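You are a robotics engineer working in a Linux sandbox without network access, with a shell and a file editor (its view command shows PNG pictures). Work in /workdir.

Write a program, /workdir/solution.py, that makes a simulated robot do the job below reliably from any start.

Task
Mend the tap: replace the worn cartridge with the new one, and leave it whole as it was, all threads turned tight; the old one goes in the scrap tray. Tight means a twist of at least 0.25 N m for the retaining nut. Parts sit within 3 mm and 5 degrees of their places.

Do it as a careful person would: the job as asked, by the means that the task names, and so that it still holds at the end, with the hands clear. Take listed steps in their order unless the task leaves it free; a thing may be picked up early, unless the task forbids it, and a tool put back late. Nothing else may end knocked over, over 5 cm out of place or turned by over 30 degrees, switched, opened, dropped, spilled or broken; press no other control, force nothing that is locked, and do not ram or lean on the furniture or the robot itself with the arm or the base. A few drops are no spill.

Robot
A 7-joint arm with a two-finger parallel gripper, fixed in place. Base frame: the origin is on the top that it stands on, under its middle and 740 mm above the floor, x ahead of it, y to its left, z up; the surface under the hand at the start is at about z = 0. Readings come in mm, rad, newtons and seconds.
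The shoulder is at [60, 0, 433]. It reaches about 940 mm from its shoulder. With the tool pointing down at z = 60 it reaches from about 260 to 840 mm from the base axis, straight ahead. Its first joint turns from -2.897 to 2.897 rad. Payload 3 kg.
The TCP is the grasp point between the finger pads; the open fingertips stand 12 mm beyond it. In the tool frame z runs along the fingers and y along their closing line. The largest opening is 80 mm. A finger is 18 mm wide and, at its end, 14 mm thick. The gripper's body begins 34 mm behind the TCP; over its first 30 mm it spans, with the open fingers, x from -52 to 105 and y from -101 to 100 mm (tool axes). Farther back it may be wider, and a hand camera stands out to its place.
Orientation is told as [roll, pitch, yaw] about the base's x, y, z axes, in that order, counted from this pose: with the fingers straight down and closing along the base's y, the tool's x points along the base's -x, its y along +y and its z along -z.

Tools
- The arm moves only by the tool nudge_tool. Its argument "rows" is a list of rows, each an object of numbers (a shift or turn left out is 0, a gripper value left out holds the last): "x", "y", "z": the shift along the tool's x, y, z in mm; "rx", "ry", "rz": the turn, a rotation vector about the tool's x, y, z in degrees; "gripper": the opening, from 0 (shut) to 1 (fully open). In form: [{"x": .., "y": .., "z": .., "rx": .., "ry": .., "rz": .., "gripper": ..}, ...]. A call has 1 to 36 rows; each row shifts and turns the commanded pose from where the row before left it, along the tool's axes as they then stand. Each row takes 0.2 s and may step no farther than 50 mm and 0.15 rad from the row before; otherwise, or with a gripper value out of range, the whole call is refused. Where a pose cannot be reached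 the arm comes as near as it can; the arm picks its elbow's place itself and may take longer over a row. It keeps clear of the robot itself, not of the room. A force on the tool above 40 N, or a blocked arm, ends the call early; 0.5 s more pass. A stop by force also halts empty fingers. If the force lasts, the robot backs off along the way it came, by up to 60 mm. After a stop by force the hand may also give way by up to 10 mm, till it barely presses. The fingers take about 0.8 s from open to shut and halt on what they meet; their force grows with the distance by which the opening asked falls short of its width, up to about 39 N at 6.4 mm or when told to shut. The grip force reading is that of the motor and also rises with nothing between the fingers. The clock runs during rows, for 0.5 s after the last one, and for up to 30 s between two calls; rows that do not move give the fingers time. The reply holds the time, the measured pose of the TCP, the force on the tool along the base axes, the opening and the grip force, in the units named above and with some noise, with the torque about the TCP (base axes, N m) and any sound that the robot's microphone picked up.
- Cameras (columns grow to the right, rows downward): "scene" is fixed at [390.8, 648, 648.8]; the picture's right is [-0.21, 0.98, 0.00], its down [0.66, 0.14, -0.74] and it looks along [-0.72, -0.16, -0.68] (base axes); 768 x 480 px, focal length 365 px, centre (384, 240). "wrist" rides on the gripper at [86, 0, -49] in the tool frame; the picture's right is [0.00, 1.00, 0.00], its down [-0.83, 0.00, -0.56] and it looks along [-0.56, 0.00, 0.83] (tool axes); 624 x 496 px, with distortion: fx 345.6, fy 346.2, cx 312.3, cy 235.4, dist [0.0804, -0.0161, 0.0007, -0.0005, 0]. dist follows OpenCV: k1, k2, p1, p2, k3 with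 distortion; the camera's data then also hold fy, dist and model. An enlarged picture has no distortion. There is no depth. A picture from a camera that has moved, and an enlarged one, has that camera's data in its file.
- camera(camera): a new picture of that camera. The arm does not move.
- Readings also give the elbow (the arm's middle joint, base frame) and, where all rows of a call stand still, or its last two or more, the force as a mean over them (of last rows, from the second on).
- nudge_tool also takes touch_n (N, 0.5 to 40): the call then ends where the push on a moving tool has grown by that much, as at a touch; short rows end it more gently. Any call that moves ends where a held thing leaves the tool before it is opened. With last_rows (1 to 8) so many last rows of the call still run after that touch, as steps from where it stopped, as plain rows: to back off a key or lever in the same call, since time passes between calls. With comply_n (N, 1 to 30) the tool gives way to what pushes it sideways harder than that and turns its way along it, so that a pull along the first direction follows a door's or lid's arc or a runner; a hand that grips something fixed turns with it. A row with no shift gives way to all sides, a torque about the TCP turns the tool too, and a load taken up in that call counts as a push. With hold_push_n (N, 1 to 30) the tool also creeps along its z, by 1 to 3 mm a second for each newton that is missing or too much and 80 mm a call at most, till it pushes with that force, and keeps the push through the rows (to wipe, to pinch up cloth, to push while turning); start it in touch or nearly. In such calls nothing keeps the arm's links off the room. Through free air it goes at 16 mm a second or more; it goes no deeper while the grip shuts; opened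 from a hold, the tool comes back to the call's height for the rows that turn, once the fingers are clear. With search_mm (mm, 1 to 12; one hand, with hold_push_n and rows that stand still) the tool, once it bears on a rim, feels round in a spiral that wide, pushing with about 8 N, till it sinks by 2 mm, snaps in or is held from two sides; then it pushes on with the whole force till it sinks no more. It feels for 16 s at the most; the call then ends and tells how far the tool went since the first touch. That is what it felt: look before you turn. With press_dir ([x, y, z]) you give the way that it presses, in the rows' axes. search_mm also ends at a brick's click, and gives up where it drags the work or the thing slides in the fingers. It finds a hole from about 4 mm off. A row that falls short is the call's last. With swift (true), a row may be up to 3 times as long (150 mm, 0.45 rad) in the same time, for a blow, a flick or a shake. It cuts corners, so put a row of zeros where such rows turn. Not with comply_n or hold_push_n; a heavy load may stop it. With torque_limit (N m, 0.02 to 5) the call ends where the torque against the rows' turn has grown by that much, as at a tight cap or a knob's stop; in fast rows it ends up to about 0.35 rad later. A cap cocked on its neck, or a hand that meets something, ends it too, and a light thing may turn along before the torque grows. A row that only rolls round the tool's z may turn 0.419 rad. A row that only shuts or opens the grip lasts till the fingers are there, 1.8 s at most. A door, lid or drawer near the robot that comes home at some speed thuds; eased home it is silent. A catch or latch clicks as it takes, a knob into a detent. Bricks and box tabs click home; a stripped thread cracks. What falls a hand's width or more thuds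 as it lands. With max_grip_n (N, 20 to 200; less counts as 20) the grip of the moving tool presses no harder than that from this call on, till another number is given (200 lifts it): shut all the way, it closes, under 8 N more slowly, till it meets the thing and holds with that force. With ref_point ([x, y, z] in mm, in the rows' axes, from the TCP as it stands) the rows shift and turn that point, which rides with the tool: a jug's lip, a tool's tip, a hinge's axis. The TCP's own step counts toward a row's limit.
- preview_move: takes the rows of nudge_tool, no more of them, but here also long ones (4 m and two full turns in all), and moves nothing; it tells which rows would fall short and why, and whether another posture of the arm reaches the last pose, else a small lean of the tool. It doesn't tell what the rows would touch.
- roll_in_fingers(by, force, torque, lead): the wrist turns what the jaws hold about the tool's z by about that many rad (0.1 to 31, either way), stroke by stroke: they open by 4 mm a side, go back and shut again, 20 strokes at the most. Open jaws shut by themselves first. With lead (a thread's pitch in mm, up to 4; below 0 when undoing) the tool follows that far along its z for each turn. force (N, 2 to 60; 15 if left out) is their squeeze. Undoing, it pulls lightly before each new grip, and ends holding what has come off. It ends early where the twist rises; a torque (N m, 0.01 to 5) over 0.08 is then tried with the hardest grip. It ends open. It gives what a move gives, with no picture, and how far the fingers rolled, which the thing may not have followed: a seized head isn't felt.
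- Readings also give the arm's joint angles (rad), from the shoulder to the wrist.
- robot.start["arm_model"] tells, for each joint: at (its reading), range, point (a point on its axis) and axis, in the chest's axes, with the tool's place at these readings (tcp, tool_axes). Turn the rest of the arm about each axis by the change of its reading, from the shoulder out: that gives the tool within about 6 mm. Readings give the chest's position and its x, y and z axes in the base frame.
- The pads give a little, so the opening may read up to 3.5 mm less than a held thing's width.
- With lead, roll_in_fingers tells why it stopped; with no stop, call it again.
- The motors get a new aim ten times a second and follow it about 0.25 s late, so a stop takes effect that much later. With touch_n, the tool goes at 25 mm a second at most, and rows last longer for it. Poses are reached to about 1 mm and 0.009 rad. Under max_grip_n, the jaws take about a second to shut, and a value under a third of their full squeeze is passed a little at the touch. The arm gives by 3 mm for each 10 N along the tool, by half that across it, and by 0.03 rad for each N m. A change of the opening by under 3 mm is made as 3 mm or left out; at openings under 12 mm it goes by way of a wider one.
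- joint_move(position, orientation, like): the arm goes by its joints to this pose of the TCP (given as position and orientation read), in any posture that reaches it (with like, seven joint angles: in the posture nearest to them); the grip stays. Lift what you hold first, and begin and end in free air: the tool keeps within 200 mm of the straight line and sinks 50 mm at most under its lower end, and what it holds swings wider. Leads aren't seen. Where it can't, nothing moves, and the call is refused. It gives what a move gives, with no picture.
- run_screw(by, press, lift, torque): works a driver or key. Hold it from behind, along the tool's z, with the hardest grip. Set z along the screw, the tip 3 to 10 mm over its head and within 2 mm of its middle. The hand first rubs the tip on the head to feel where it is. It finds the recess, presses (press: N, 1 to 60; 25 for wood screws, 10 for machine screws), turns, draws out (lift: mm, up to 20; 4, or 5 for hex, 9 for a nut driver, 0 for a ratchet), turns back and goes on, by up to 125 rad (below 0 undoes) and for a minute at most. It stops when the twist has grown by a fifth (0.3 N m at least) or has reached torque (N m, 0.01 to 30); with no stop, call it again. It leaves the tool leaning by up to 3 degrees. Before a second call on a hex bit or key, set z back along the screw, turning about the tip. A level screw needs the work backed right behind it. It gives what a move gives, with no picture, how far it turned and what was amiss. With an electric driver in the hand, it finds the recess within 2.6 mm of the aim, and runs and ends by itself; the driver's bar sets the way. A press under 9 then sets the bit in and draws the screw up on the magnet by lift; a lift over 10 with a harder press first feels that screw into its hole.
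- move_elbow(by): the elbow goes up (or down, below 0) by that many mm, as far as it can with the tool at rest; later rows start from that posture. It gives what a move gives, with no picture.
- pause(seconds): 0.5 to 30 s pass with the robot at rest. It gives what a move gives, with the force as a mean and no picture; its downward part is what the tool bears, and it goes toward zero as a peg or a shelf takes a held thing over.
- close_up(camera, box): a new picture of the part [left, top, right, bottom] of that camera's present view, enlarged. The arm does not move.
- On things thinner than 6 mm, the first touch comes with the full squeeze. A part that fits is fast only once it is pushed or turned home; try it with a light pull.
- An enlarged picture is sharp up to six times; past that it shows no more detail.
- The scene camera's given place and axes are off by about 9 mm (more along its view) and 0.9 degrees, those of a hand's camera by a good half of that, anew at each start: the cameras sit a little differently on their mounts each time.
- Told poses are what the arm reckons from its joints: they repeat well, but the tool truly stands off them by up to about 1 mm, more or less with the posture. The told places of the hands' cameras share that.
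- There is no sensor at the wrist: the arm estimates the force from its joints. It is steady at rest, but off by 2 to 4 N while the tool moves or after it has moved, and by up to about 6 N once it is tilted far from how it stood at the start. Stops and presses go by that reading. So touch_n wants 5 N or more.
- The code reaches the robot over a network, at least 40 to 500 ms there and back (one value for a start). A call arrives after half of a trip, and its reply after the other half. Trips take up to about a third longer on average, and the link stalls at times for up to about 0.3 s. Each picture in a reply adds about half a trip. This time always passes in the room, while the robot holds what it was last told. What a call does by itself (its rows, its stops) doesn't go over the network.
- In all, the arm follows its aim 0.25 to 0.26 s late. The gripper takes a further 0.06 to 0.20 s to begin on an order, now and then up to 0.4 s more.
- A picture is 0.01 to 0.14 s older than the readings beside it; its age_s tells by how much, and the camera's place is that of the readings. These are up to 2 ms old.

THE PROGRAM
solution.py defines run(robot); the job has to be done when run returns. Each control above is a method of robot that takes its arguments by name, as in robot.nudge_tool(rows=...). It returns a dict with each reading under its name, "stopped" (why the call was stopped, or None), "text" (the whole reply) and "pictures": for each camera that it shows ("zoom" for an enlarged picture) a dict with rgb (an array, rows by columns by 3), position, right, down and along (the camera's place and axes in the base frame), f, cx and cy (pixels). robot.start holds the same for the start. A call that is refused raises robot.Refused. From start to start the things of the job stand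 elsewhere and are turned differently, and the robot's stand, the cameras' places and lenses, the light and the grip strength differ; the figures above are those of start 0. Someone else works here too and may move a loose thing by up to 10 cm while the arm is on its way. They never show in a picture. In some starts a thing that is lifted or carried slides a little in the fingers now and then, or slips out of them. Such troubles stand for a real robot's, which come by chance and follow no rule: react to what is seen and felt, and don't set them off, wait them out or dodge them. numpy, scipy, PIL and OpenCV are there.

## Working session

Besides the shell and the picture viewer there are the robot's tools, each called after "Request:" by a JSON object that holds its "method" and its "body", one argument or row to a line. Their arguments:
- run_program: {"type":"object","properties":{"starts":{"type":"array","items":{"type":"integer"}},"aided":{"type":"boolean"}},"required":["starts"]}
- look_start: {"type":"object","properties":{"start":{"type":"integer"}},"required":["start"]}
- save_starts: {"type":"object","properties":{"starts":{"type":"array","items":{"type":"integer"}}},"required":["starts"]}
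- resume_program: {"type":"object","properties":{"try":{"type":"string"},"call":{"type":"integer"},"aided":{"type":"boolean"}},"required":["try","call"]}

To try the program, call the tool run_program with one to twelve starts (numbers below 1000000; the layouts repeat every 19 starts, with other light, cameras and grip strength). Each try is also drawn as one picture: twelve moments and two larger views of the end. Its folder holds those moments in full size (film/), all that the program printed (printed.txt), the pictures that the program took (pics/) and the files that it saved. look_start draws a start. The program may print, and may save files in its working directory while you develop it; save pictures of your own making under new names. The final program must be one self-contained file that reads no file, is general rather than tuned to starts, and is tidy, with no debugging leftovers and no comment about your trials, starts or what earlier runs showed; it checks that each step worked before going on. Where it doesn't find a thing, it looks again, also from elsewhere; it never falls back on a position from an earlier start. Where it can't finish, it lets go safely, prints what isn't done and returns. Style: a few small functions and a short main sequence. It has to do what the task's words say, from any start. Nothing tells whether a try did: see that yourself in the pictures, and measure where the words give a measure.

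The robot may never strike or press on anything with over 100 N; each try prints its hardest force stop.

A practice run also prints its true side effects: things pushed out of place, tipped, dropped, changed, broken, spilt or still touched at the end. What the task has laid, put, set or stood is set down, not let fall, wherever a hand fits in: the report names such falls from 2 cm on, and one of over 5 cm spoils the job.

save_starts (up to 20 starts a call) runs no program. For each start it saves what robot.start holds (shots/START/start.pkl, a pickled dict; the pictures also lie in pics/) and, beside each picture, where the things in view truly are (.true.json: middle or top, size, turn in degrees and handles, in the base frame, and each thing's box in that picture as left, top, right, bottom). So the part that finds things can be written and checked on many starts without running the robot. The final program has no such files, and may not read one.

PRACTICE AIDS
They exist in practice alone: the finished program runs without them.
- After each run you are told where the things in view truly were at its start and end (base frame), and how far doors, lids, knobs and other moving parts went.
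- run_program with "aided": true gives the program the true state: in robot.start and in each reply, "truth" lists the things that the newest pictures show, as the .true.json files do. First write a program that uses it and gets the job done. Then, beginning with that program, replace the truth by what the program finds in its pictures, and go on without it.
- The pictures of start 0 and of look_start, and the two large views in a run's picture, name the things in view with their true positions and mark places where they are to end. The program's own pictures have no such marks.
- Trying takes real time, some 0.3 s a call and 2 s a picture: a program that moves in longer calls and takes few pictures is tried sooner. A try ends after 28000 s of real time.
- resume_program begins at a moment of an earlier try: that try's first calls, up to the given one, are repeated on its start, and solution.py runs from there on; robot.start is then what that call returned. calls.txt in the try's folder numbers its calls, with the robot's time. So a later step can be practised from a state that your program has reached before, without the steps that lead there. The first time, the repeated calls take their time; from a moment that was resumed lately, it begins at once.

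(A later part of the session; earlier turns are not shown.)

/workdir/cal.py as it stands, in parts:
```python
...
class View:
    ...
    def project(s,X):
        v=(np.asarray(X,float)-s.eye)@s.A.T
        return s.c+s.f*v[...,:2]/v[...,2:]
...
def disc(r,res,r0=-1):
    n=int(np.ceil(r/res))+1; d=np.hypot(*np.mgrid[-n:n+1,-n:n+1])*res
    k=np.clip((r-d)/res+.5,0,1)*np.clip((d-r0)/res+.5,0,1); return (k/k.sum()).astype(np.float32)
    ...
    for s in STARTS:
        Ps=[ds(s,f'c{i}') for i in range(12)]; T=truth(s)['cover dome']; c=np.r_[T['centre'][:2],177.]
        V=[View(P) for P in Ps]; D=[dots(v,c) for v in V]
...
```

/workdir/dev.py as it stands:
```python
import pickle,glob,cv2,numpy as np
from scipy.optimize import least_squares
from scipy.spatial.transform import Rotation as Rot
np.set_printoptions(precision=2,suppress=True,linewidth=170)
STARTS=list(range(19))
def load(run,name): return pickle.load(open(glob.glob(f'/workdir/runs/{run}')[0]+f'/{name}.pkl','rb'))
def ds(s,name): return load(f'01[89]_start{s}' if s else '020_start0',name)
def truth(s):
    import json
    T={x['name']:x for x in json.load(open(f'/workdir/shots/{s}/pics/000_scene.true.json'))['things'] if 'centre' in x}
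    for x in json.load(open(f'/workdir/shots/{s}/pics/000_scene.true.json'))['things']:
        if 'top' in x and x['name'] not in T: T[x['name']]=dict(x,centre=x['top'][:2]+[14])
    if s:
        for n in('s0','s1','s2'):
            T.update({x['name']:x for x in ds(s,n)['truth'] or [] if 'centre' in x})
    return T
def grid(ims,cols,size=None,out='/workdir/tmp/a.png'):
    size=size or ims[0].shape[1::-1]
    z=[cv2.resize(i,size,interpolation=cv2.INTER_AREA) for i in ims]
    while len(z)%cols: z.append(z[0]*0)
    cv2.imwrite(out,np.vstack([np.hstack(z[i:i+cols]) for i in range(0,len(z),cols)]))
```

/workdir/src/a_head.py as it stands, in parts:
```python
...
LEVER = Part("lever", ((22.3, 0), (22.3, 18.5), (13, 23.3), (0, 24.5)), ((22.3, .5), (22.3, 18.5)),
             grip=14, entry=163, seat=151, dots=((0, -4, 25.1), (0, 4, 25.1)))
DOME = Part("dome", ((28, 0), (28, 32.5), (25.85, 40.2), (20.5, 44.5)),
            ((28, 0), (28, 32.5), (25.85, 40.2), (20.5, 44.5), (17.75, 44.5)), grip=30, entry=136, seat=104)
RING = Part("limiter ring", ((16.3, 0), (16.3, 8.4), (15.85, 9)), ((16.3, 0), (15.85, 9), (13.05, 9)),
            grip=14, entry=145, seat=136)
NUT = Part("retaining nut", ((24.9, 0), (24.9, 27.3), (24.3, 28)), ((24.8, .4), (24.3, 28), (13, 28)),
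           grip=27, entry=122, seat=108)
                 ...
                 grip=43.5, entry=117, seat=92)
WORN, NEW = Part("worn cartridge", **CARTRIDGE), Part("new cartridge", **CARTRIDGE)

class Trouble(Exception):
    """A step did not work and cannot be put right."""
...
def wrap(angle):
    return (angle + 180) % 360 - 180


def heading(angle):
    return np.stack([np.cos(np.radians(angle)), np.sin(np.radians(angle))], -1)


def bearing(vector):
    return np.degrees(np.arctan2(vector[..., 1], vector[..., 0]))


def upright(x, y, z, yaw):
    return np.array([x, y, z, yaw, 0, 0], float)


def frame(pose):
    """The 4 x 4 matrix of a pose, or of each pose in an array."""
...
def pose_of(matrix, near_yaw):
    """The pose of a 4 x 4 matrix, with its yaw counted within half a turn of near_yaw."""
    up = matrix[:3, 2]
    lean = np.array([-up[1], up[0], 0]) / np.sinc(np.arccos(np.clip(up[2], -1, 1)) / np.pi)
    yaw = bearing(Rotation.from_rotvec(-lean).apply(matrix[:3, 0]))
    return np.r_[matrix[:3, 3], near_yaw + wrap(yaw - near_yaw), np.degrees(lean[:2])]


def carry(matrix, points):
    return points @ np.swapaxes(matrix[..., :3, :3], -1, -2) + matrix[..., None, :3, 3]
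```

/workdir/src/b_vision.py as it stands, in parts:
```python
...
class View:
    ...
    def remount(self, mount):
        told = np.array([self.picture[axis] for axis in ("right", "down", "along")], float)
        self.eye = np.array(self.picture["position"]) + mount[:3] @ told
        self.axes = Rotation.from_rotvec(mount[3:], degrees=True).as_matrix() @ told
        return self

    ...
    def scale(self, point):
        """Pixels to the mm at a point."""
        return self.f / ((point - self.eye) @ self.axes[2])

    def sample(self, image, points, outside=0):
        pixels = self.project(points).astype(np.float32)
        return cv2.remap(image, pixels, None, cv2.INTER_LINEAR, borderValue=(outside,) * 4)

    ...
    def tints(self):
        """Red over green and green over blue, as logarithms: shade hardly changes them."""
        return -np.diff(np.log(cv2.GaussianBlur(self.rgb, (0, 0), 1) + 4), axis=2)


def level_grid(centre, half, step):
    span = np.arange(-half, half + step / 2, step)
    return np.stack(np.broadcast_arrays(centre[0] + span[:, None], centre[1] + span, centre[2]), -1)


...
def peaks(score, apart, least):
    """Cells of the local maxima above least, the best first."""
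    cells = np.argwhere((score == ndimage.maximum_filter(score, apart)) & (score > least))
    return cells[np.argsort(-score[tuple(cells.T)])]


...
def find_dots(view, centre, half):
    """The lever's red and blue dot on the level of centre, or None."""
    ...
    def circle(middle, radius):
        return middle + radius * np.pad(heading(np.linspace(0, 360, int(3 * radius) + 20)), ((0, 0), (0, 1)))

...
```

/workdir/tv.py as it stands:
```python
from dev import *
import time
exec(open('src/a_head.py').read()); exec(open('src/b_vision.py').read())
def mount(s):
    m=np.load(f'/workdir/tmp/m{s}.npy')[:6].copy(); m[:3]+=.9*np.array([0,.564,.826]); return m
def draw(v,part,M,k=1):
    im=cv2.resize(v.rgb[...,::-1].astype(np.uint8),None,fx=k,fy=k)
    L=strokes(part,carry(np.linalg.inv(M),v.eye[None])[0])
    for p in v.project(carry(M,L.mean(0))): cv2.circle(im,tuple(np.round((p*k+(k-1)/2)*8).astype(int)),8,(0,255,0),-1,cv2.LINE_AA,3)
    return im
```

View /workdir/tmp/a.png

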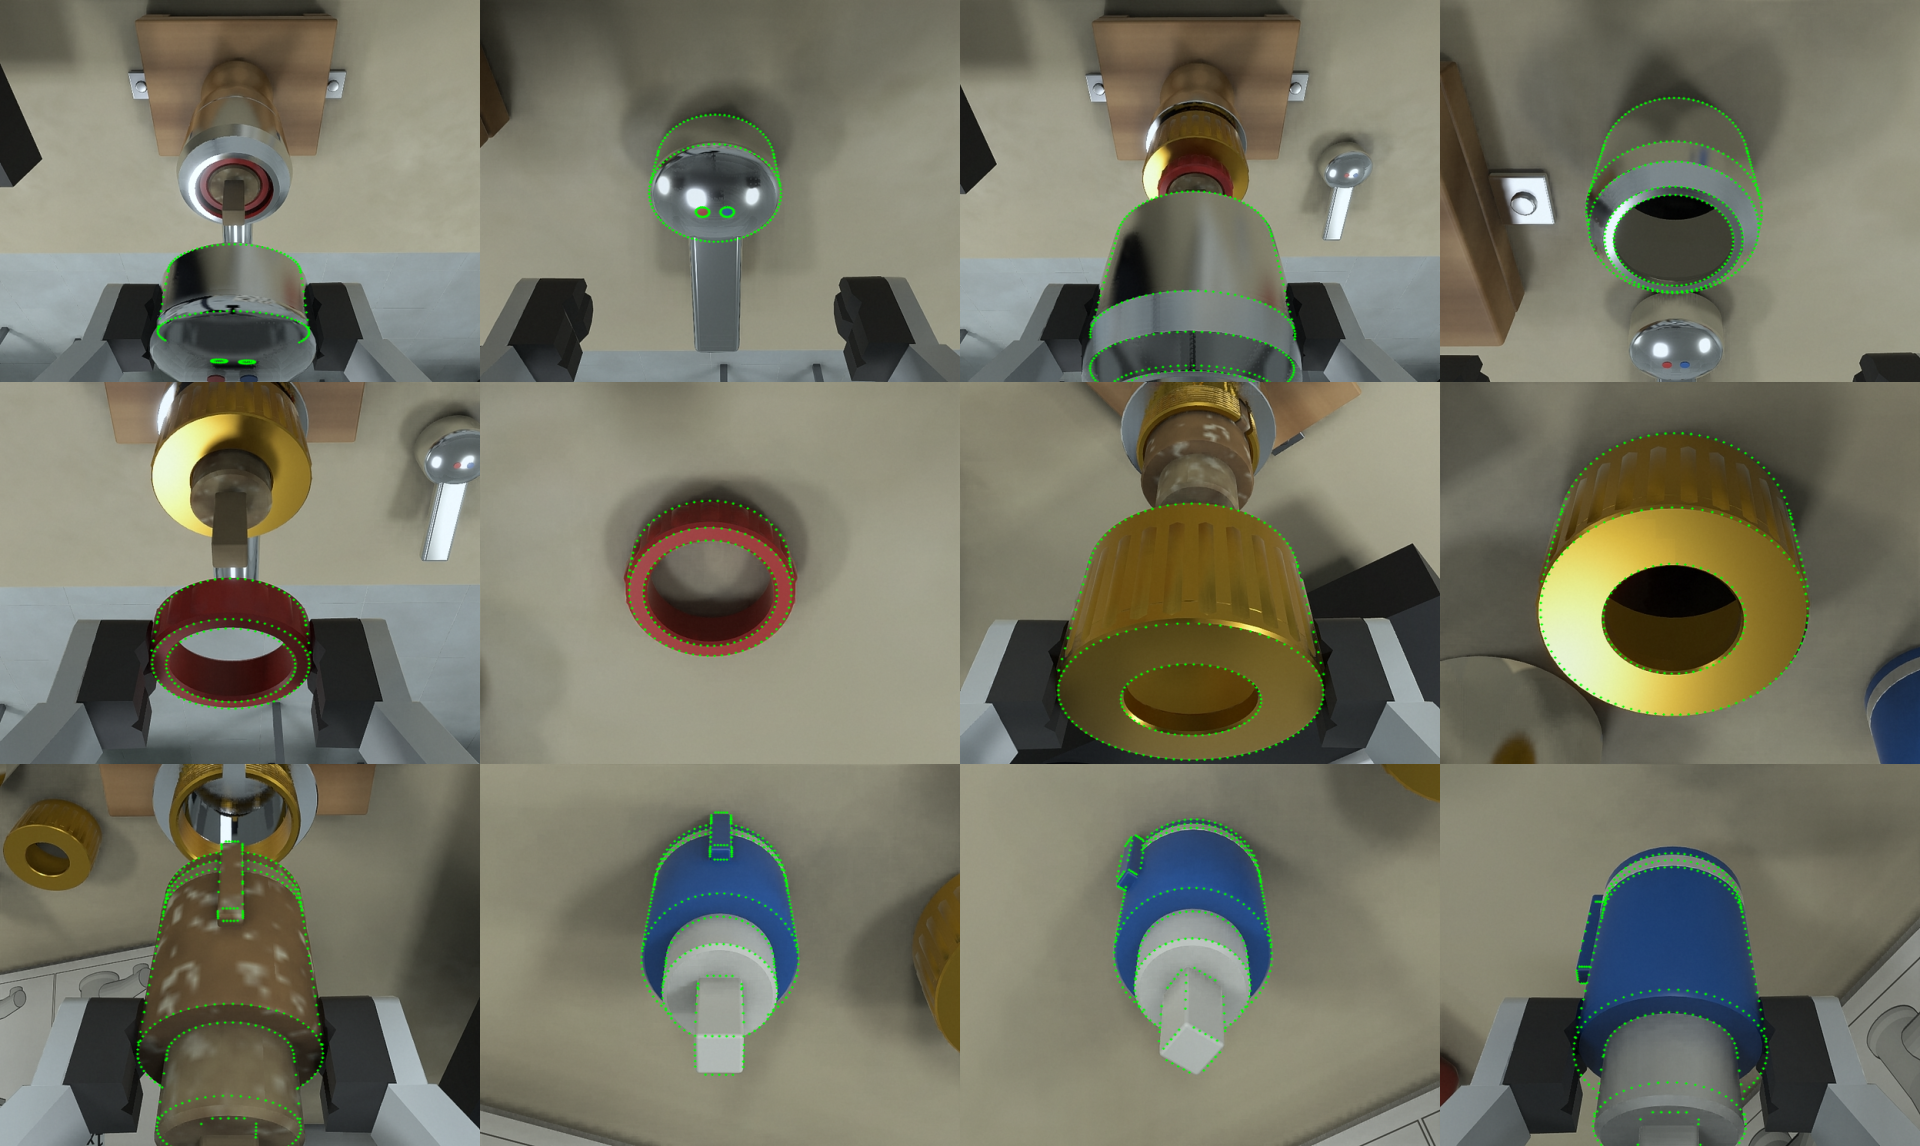

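```bash
cd /workdir; cat > src/c_hand.py <<'E'
# ---------------------------------------------------------------- the arm

SHOULDER = np.array([60, 0])
HIGH = 235                      # TCP height at which anything held clears the tap
WRIST_RANGE = (-100, 190)       # the hand's yaw, counted from the arm's direction
TOOL_AXES = np.array([-1, 1, -1])
ROW_KEYS = ("x", "y", "z", "rx", "ry", "rz")


def polar(pose):
    return np.r_[np.hypot(*(pose[:2] - SHOULDER)), bearing(pose[:2] - SHOULDER), pose[2:]]


def cartesian(pose):
    return np.r_[SHOULDER + pose[0] * heading(pose[1]), pose[2:]]


def wrist_yaw(place, yaw):
    """The same yaw, counted so that it lies nearest to the middle of the wrist's range."""
    middle = bearing(place[..., :2] - SHOULDER) + np.mean(WRIST_RANGE)
    return middle + wrap(yaw - middle)


def wrist_strain(place, yaw):
    """0 in the middle of the wrist's range, 1 at its ends."""
    return abs(wrap(yaw - bearing(place[..., :2] - SHOULDER) - np.mean(WRIST_RANGE))) / (np.ptp(WRIST_RANGE) / 2)


class Hand:
    """The arm, its gripper and its camera."""

    def __init__(self, robot):
        self.robot, self.mount, self.sounds = robot, np.zeros(6), []
        self.read(robot.start)

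    def read(self, reply):
        joints, matrix = reply["joint angles"], np.eye(4)
        matrix[:3, :3], matrix[:3, 3] = Rotation.from_euler("xyz", reply["orientation"]).as_matrix(), reply["position"]
        self.frame, self.pose = matrix, pose_of(matrix, np.degrees(joints[0] + joints[2] - joints[6]))
        self.gap, self.twist, self.swing = reply["finger_gap"], reply["torque"][2], joints[2]
        self.sounds.append(str(reply.get("heard", "")))
        return reply["stopped"]

    def nudge(self, rows, **options):
        """Run any number of rows; tells why they were stopped, if they were."""
        for first in range(0, len(rows), 36):
            stopped = self.read(self.robot.nudge_tool(rows=rows[first:first + 36], **options))
            if stopped:
                return stopped
        return None

    def follow(self, path, **options):
        frames, rows = frame(path), []
        for step in np.linalg.inv(frames[:-1]) @ frames[1:]:
            turn = Rotation.from_matrix(step[:3, :3]).as_rotvec(degrees=True)
            rows.append(dict(zip(ROW_KEYS, np.r_[step[:3, 3] * TOOL_AXES, turn * TOOL_AXES].tolist())))
        return self.nudge(rows, **options)

    def rows_to(self, goal, step):
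        way = goal - self.pose
        return int(max(np.linalg.norm(way[:3]) / step, np.linalg.norm(way[3:]) / 8)) + 1

    def line(self, goal, step=35, **options):
        return self.follow(np.linspace(self.pose, goal, self.rows_to(goal, step) + 1), **options)

    def level(self, z, step=35, **options):
        return self.line(np.r_[self.pose[:2], z, self.pose[3:]], step, **options)

    def settle(self, goal, within=1.):
        """Go to a pose, and correct what the arm stays short by."""
        for _ in range(4):
            if self.line(goal):
                raise Trouble("the arm was stopped on its way")
            if (abs(self.pose - goal) < within * np.array([1, 1, 2, 1.5, 1.5, 1.5])).all():
                return
        if np.linalg.norm(self.pose - goal) > 6:
            raise Trouble("the arm cannot reach a place")

    def travel(self, goal):
        """Rise, swing round the shoulder over everything, and end over the goal."""
        if self.pose[2] < HIGH - 10:
            self.level(HIGH)
        goal = np.r_[goal[:2], max(goal[2], HIGH), wrist_yaw(goal, goal[3]), goal[4:]]
        self.raise_elbow()
        arc = np.linspace(polar(self.pose), polar(goal), self.rows_to(goal, 35) + 1)
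        self.follow([cartesian(pose) for pose in arc])
        self.raise_elbow()
        if np.linalg.norm(self.pose - goal) > 3:
            self.settle(goal, 2)

    def raise_elbow(self):
        if abs(self.swing) > .4:
            self.read(self.robot.move_elbow(by=150))

    def roll(self, angle, step=22, **options):
        """Turn about the fingers; a positive angle is counter-clockwise seen from above."""
        count = int(abs(angle) / step) + 1
        return self.nudge([{"rz": float(-angle / count)}] * count, **options)

    def fingers(self, gap):
        self.nudge([{"gripper": float(min(gap / 80, 1))}, {"x": 0}])

    def look(self, point=None, half=0):
        """The camera's whole view, or an enlarged one of half mm to each side of a point."""
        size, box = np.array([624, 496]), [0, 0, 624, 496]
        if point is not None:
            camera = dict(zip(("right", "down", "along"), CAMERA_AXES @ self.frame[:3, :3].T), rgb=np.zeros(1),
                          position=carry(self.frame, CAMERA_PLACE)[0], f=345.6, cx=312, cy=240)
            view = View(camera, self.mount)
            reach = np.minimum(size * half * view.scale(point) / size[1], size / 2)
            middle = np.clip(view.project(point), reach, size - reach)
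            box = np.r_[middle - reach, middle + reach].round().astype(int).tolist()
        return View(self.robot.close_up(camera="wrist", box=box)["pictures"]["zoom"], self.mount)


CAMERA_PLACE = np.array([[-86, 0, 49]])
CAMERA_AXES = np.array([[0, 1, 0], [.826, 0, .564], [.564, 0, -.826]])


E
cat > src/d_bench.py <<'E'
# ---------------------------------------------------------------- finding the things on the table

CELL = 5
FLOOR_PLAN = level_grid([100, 0, 0], 900, CELL)
WITHIN_REACH = abs(np.linalg.norm(FLOOR_PLAN[..., :2] - SHOULDER, axis=-1) - 550) < 330
DOT_HEIGHT = LEVER.seat + LEVER.dots[0][2]
MOUNT_VIEWS = ((45, 0, 0, 330), (45, 70, 0, 250), (-45, 0, 60, 300), (-45, 0, 0, 230), (0, 0, 0, 205),
               (90, 0, 0, 230), (135, 0, -60, 300), (135, 70, 0, 250), (170, 0, 0, 205))


def seen_from_above(view, image, z):
    """An image of a view laid on the floor plan at a height; NaN where the view does not reach."""
    return view.sample(image, FLOOR_PLAN + [0, 0, z], outside=np.nan)


def survey_pose(direction):
    """A high pose that looks out over the table, kept clear of the robot's pole."""
    return cartesian(upright(350, np.clip(direction, -140, 95), 390, direction))


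def wood_blocks(view):
    """Places that are browner than the table around them, as the tap's block is."""
    red, yellow = cv2.split(seen_from_above(view, view.tints(), 30))
    seen = np.float32(np.isfinite(red) & (red < .55))
    brown = np.nan_to_num(np.clip(np.minimum(red + .08, yellow), .1, .45)) * seen

    def mean(*radii):
        weights = disc(*np.divide(radii, CELL))
        share = cv2.filter2D(seen, -1, weights)
        return np.where(share > .3, cv2.filter2D(brown, -1, weights) / np.maximum(share, .3), np.nan)

    score = np.nan_to_num(mean(60) - mean(130, 90)) * WITHIN_REACH
    return [FLOOR_PLAN[tuple(cell)] for cell in peaks(score, 25, .04)[:3]]


def search_tap(hand):
    """Sweep the table until a wooden block with the lever's dots over it shows; gives their middle."""
    first = min(polar(hand.pose)[1], 95)
    for direction in first + np.array([0, -35, 35, 70, -70, -105, -140, -175, -210]):
        hand.travel(survey_pose(np.clip(direction, -140, 130)))
        for place in wood_blocks(hand.look()):
            top = place + [0, 0, DOT_HEIGHT]
            dots = find_dots(hand.look(top, 80), top, 70)
            if dots is not None:
                return dots.mean(0)
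    raise Trouble("the tap was not found")


def calibrate(hand, top):
    """Look at the dots from all round to fit the camera's mount; gives the tap's axis and its spout's way."""
    sightings, direction = [], polar(top)[1]
    hand.travel(upright(*top[:2], 330, direction + 45))
    for turn, ahead, left, z in MOUNT_VIEWS:
        yaw = direction + turn
        hand.line(upright(*top[:2] + ahead * heading(yaw) + left * heading(yaw + 90), z, yaw))
        hand.raise_elbow()
        view = hand.look(top, 40)
        dots = find_dots(view, top, 28)
        if dots is not None:
            sightings.append((view, view.project(dots)))
            top, spout = dots.mean(0), bearing(dots[1] - dots[0]) - 90
    if len(sightings) < 6:
        raise Trouble("the lever could not be measured")

    def misses(guess):
        dots = carry(frame(upright(*guess[6:8], LEVER.seat, guess[8])), np.array(LEVER.dots))
        return np.ravel([(view.remount(guess[:6]).project(dots) - seen) / view.scale(top) for view, seen in sightings])

    best = least_squares(misses, np.r_[np.zeros(6), top[:2], spout], loss="soft_l1", f_scale=.3)
    if np.median(abs(best.fun)) > .5:
        raise Trouble("the views of the lever do not agree")
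    hand.mount = best.x[:6]
    return upright(*best.x[6:8], 0, best.x[8])


class Bench:
    """What is known of the table: the tap, the tray, the loose parts and where it is bare."""

    def __init__(self, hand):
        self.hand, self.places, self.tray = hand, {}, None
        self.tap = calibrate(hand, search_tap(hand))
        self.bare = np.zeros(FLOOR_PLAN.shape[:2], bool)
        views = self.survey()
        around = abs(np.linalg.norm(FLOOR_PLAN - self.tap[:3], axis=-1) - 150) < 40
        self.tint = np.nanmedian([seen_from_above(view, view.tints(), 0)[around] for view in views], axis=(0, 1))
        for view in views:
            self.note(view)
        self.tray = self.find_colour(views, "red", 35, 14)
        self.places[NEW] = upright(*self.find_colour(views, "blue", 12, 25), 0, 0)

    def survey(self):
        views, direction = [], polar(self.tap)[1]
        for pose in (survey_pose(direction - 22), survey_pose(direction + 22),
                     cartesian(upright(600, direction, 390, direction + 180))):
            self.hand.travel(pose)
            views.append(self.hand.look())
        return views

    def colours(self, view):
        """Which pixels show bare table, and which the red or the blue of the things on it."""
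        red, yellow = cv2.split(view.tints() - self.tint)
        return {"bare": np.float32(np.hypot(red, yellow) < .08), "red": np.float32(red > .5),
                "blue": np.float32((red < -.3) & (yellow < -.4))}

    def note(self, view):
        bare = seen_from_above(view, self.colours(view)["bare"], 0) > .9
        self.bare |= ndimage.binary_opening(bare, iterations=2)

    def find_colour(self, views, colour, size, z):
        """The middle of the strongest patch of a colour that has bare table about it."""
        near_table = ndimage.distance_transform_edt(~self.bare) * CELL < 3 * size
        patches = [np.nan_to_num(seen_from_above(view, self.colours(view)[colour], z)) for view in views]
        score = ndimage.gaussian_filter(np.mean(patches, 0), size / CELL) * near_table * WITHIN_REACH
        found = peaks(score, 9, .1)
        return FLOOR_PLAN[tuple(found[0])][:2] if len(found) else None

    def obstacles(self, but=None):
        """Upright columns (x, y, radius, top) that the hand has to keep clear of."""
        ahead = (FLOOR_PLAN[..., :2] - self.tap[:2]) @ heading(self.tap[3]) > 120
        on_plate = (abs(FLOOR_PLAN[..., :2] - [-27, 47]) < 180).all(-1)
        tall = ndimage.binary_opening(~self.bare, disc(65 / CELL) > 0, border_value=1) & ~ahead | on_plate
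        outline = tall & ~ndimage.binary_erosion(tall, border_value=1)
        columns = [(x, y, 5, 300) for x, y, _ in FLOOR_PLAN[outline][::3]]
        columns += [(*self.tap[:2], 30, 185), (*self.tap[:2], 95, 36), (*self.tray, 90, 28)]
        columns += [(*self.tap[:2] + far * heading(self.tap[3]), 16, 185) for far in range(40, 141, 20)]
        for part, pose in self.places.items():
            if part is not but:
                columns.append((*pose[:2], part.radius + 3, part.height))
                if part is LEVER:
                    columns += [(*pose[:2] + far * heading(pose[3]), 12, 32) for far in (35, 55, 75)]
        return np.array(columns)

    def clearance(self, part, places, yaws, foot=0):
        """The room (mm) that the hand has when it holds a part at each of these places and yaws."""
        columns = self.obstacles(but=part)
        away = columns[:, :2] - places[:, None, :2]
        ahead, left = (np.einsum("pck,pk->pc", away, heading(yaws + turn)) for turn in (0, 90))
        boxes = [(-part.radius, part.radius, part.radius + 32, -part.grip), (-105, 52, 101, 34)]
        boxes += [(0, 85, 12, -part.grip)] * (part is LEVER)
        room = np.inf
        for back, front, side, bottom in boxes:
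            beside = np.hypot(ahead - np.clip(ahead, back, front), left - np.clip(left, -side, side)) - columns[:, 2]
            over = foot + part.grip + bottom - columns[:, 3]
            room = np.minimum(room, np.maximum(beside, 2 * over).min(1))
        return room

    def best_yaw(self, part, place, foot=0, liking=lambda yaws: 0):
        yaws = np.arange(0, 360, 5.)
        room = self.clearance(part, np.tile(place[:2], (len(yaws), 1)), yaws, foot)
        strain = wrist_strain(place, yaws)
        return yaws[np.argmax(np.minimum(room, 25) - 5 * strain - 200 * (strain > 1) + liking(yaws))]

    def free_spot(self, part, near, turns=range(-45, 136, 30)):
        """A place and a yaw at which to stand a part: on bare table, with room, not far from near."""
        border = (ndimage.distance_transform_edt(self.bare) * CELL)[::3, ::3]
        cells = FLOOR_PLAN[::3, ::3, :2]
        radius, far = (np.linalg.norm(cells - centre[:2], axis=-1) for centre in (SHOULDER, near))
        usable = (border > part.radius + 12) & (radius > 340) & (radius < 690) & (far < 400)
        if not usable.any():
            raise Trouble("there is no room on the table")
        places = np.repeat(cells[usable], len(turns), 0)
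        yaws = bearing(places - SHOULDER) + np.tile(turns, usable.sum())
        score = np.repeat(.2 * np.minimum(border, 70)[usable] - .04 * far[usable], len(turns))
        score += np.minimum(self.clearance(part, places, yaws), 35) - 3 * wrist_strain(places, yaws)
        if NEW in self.places and part is not NEW:
            score += .3 * np.minimum(np.linalg.norm(places - self.places[NEW][:2], axis=1), 130)
        best = np.argmax(score)
        return upright(*places[best], 0, yaws[best])


E
cat > tb.py <<'E'
from tv import *
exec(open('src/c_hand.py').read()); exec(open('src/d_bench.py').read())
E
cat > t4.py <<'E'
from tb import *
ims=[]
for s in STARTS:
    T=truth(s); c=np.array(T['cover dome']['centre'][:2]); out=[]
    for n in('s0','s1','s2'):
        v=View(ds(s,n),np.zeros(6)); out.append([int(np.hypot(*(p[:2]-c))) for p in wood_blocks(v)])
    views=[View(ds(s,n),mount(s)) for n in('s0','s1','s2')]
    b=Bench.__new__(Bench); b.places={}; b.tap=upright(*c,0,T['cover dome']['yaw']-90); b.bare=np.zeros(FLOOR_PLAN.shape[:2],bool)
    around = abs(np.linalg.norm(FLOOR_PLAN - b.tap[:3], axis=-1) - 150) < 40
    b.tint = np.nanmedian([seen_from_above(view, view.tints(), 0)[around] for view in views], axis=(0, 1))
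    for v in views: b.note(v)
    b.tray=b.find_colour(views,'red',35,14); n=b.find_colour(views,'blue',12,25)
    print(s,out,b.tint,b.tray-T['scrap tray']['centre'][:2],None if n is None else n-T['new cartridge']['centre'][:2])
    b.places[NEW]=upright(*T['new cartridge']['centre'][:2],0,0)
    t=time.time(); rooms=[]
    for p in(LEVER,DOME,RING,NUT):
        b.places[p]=b.free_spot(p,b.tap); rooms.append(b.clearance(p,b.places[p][None],b.places[p][3:4])[0])
    for p,pl,ft in((NEW,b.places[NEW],0),(WORN,b.tray,4)):
        y=b.best_yaw(p,pl,ft); rooms.append(b.clearance(p,pl[None],np.array([y]),ft)[0])
    print('   room',np.round(rooms),'%.1fs'%(time.time()-t))
    im=np.uint8(np.dstack([b.bare*120]*3)); im=cv2.resize(im,None,fx=2,fy=2,interpolation=0)
    px=lambda p:(int((p[1]+900)/2.5),int((p[0]+800)/2.5))
    for o in b.obstacles(): cv2.circle(im,px(o),int(o[2]/2.5),(0,0,255) if o[3]>200 else (0,255,255),1)
    for p in(LEVER,DOME,RING,NUT):
        q=b.places[p]; cv2.polylines(im,[np.array([px(x) for x in carry(frame(q),np.array([[-105,-101,0],[-105,101,0],[52,101,0],[52,-101,0]]))])],True,(0,255,0))
    x,y=px(c); im=cv2.getRectSubPix(im,(380,380),(x,y)); cv2.putText(im,str(s),(5,20),0,.7,(255,255,255),2); ims.append(im)
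grid(ims,5)
E
python3 t4.py
```

```text
0 [[15], [25], [55]] [0.01 0.14] [20. -6.] [  4. -10.]
   room [ 35.  38.  24.  13.  24. -48.] 0.7s
1 [[34, 436, 491], [25, 445, 226], [31, 374, 489]] [0.12 0.22] [  5. -10.] [-9. -6.]
   room [ 27.  28.   7.  -5.  21. -48.] 0.6s
2 [[24, 524, 532], [13], [25, 277]] [0.09 0.16] [ 6. -4.] [-13.   2.]
   room [ 38.  36.  46.  32.  -5. -48.] 0.6s
3 [[28, 538, 583], [25, 303], [35]] [0.11 0.17] [-16.   3.] [-5. -4.]
   room [ 36.  35.  25.  32.  15. -48.] 0.7s
4 [[30], [20], [14, 545, 448]] [0.07 0.18] [ 0. -4.] [-15.  -1.]
   room [ 36.  35.  40.  13.  19. -48.] 0.6s
5 [[25], [15], [9, 536]] [0.04 0.12] [11. -4.] [-3.  1.]
   room [ 41.  45.  33.  15.  25. -48.] 0.6s
6 [[35, 532], [63], [45]] [0.05 0.2 ] [11.  3.] [ -2. -12.]
   room [ 39.  33.  39.  33.  25. -48.] 0.7s
7 [[55], [74, 113], [12]] [0.04 0.18] [ 20. -12.] [-3. -6.]
   room [ 37.  33.  22.  28. -10. -48.] 0.6s
8 [[31], [21], [17, 469]] [0.02 0.1 ] [ 6. -4.] [-4.  1.]
   room [ 36.  37.  37.  33.  13. -48.] 0.7s
9 [[53, 535, 588], [34], [66]] [0.02 0.12] [5. 4.] [-9. -8.]
   room [ 36.  36.  32.  41.  80. -48.] 0.6s
10 [[53], [78], [46, 534, 467]] [0.06 0.15] [ 5. -3.] [-3. 13.]
   room [ 41.  37.  18.  15.  26. -48.] 0.6s
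11 [[39, 546], [25], [69]] [0.04 0.12] [ -2. -14.] [-6. -8.]
   room [ 39.  21.  22.  14.  38. -48.] 0.7s
12 [[20, 662, 595], [38], [61]] [0.07 0.15] [1. 2.] [-9.  1.]
   room [ 40.  36.  34.  21.  51. -48.] 0.7s
13 [[71, 197], [556, 32], [53, 480, 438]] [0.11 0.22] [4. 6.] [-2. -6.]
   room [ 30.  21.   6.  -0.  26. -48.] 0.8s
14 [[16, 538], [18], [52]] [0.03 0.14] [5. 1.] [-2. -9.]
   room [ 40.  16.  25.  17.   9. -48.] 0.8s
15 [[34, 439], [33, 492], [38]] [0.08 0.15] [ 3. -4.] [  2. -11.]
   room [ 36.  36.  23.  36.  -5. -48.] 1.1s
16 [[56], [26], [40]] [0.04 0.14] [4. 0.] [-12.   5.]
   room [ 39.  23.  32.  14.  28. -48.] 0.8s
17 [[31], [25], [17, 508]] [0.03 0.15] [-1.  6.] [ -5. -13.]
   room [ 36.  40.  42.  37.  16. -48.] 0.7s
18 [[46], [35], [32, 518]] [0.03 0.17] [-8. 15.] [  3. -10.]
   room [ 38.  39.  32.  35.  -5. -48.] 0.9s
```

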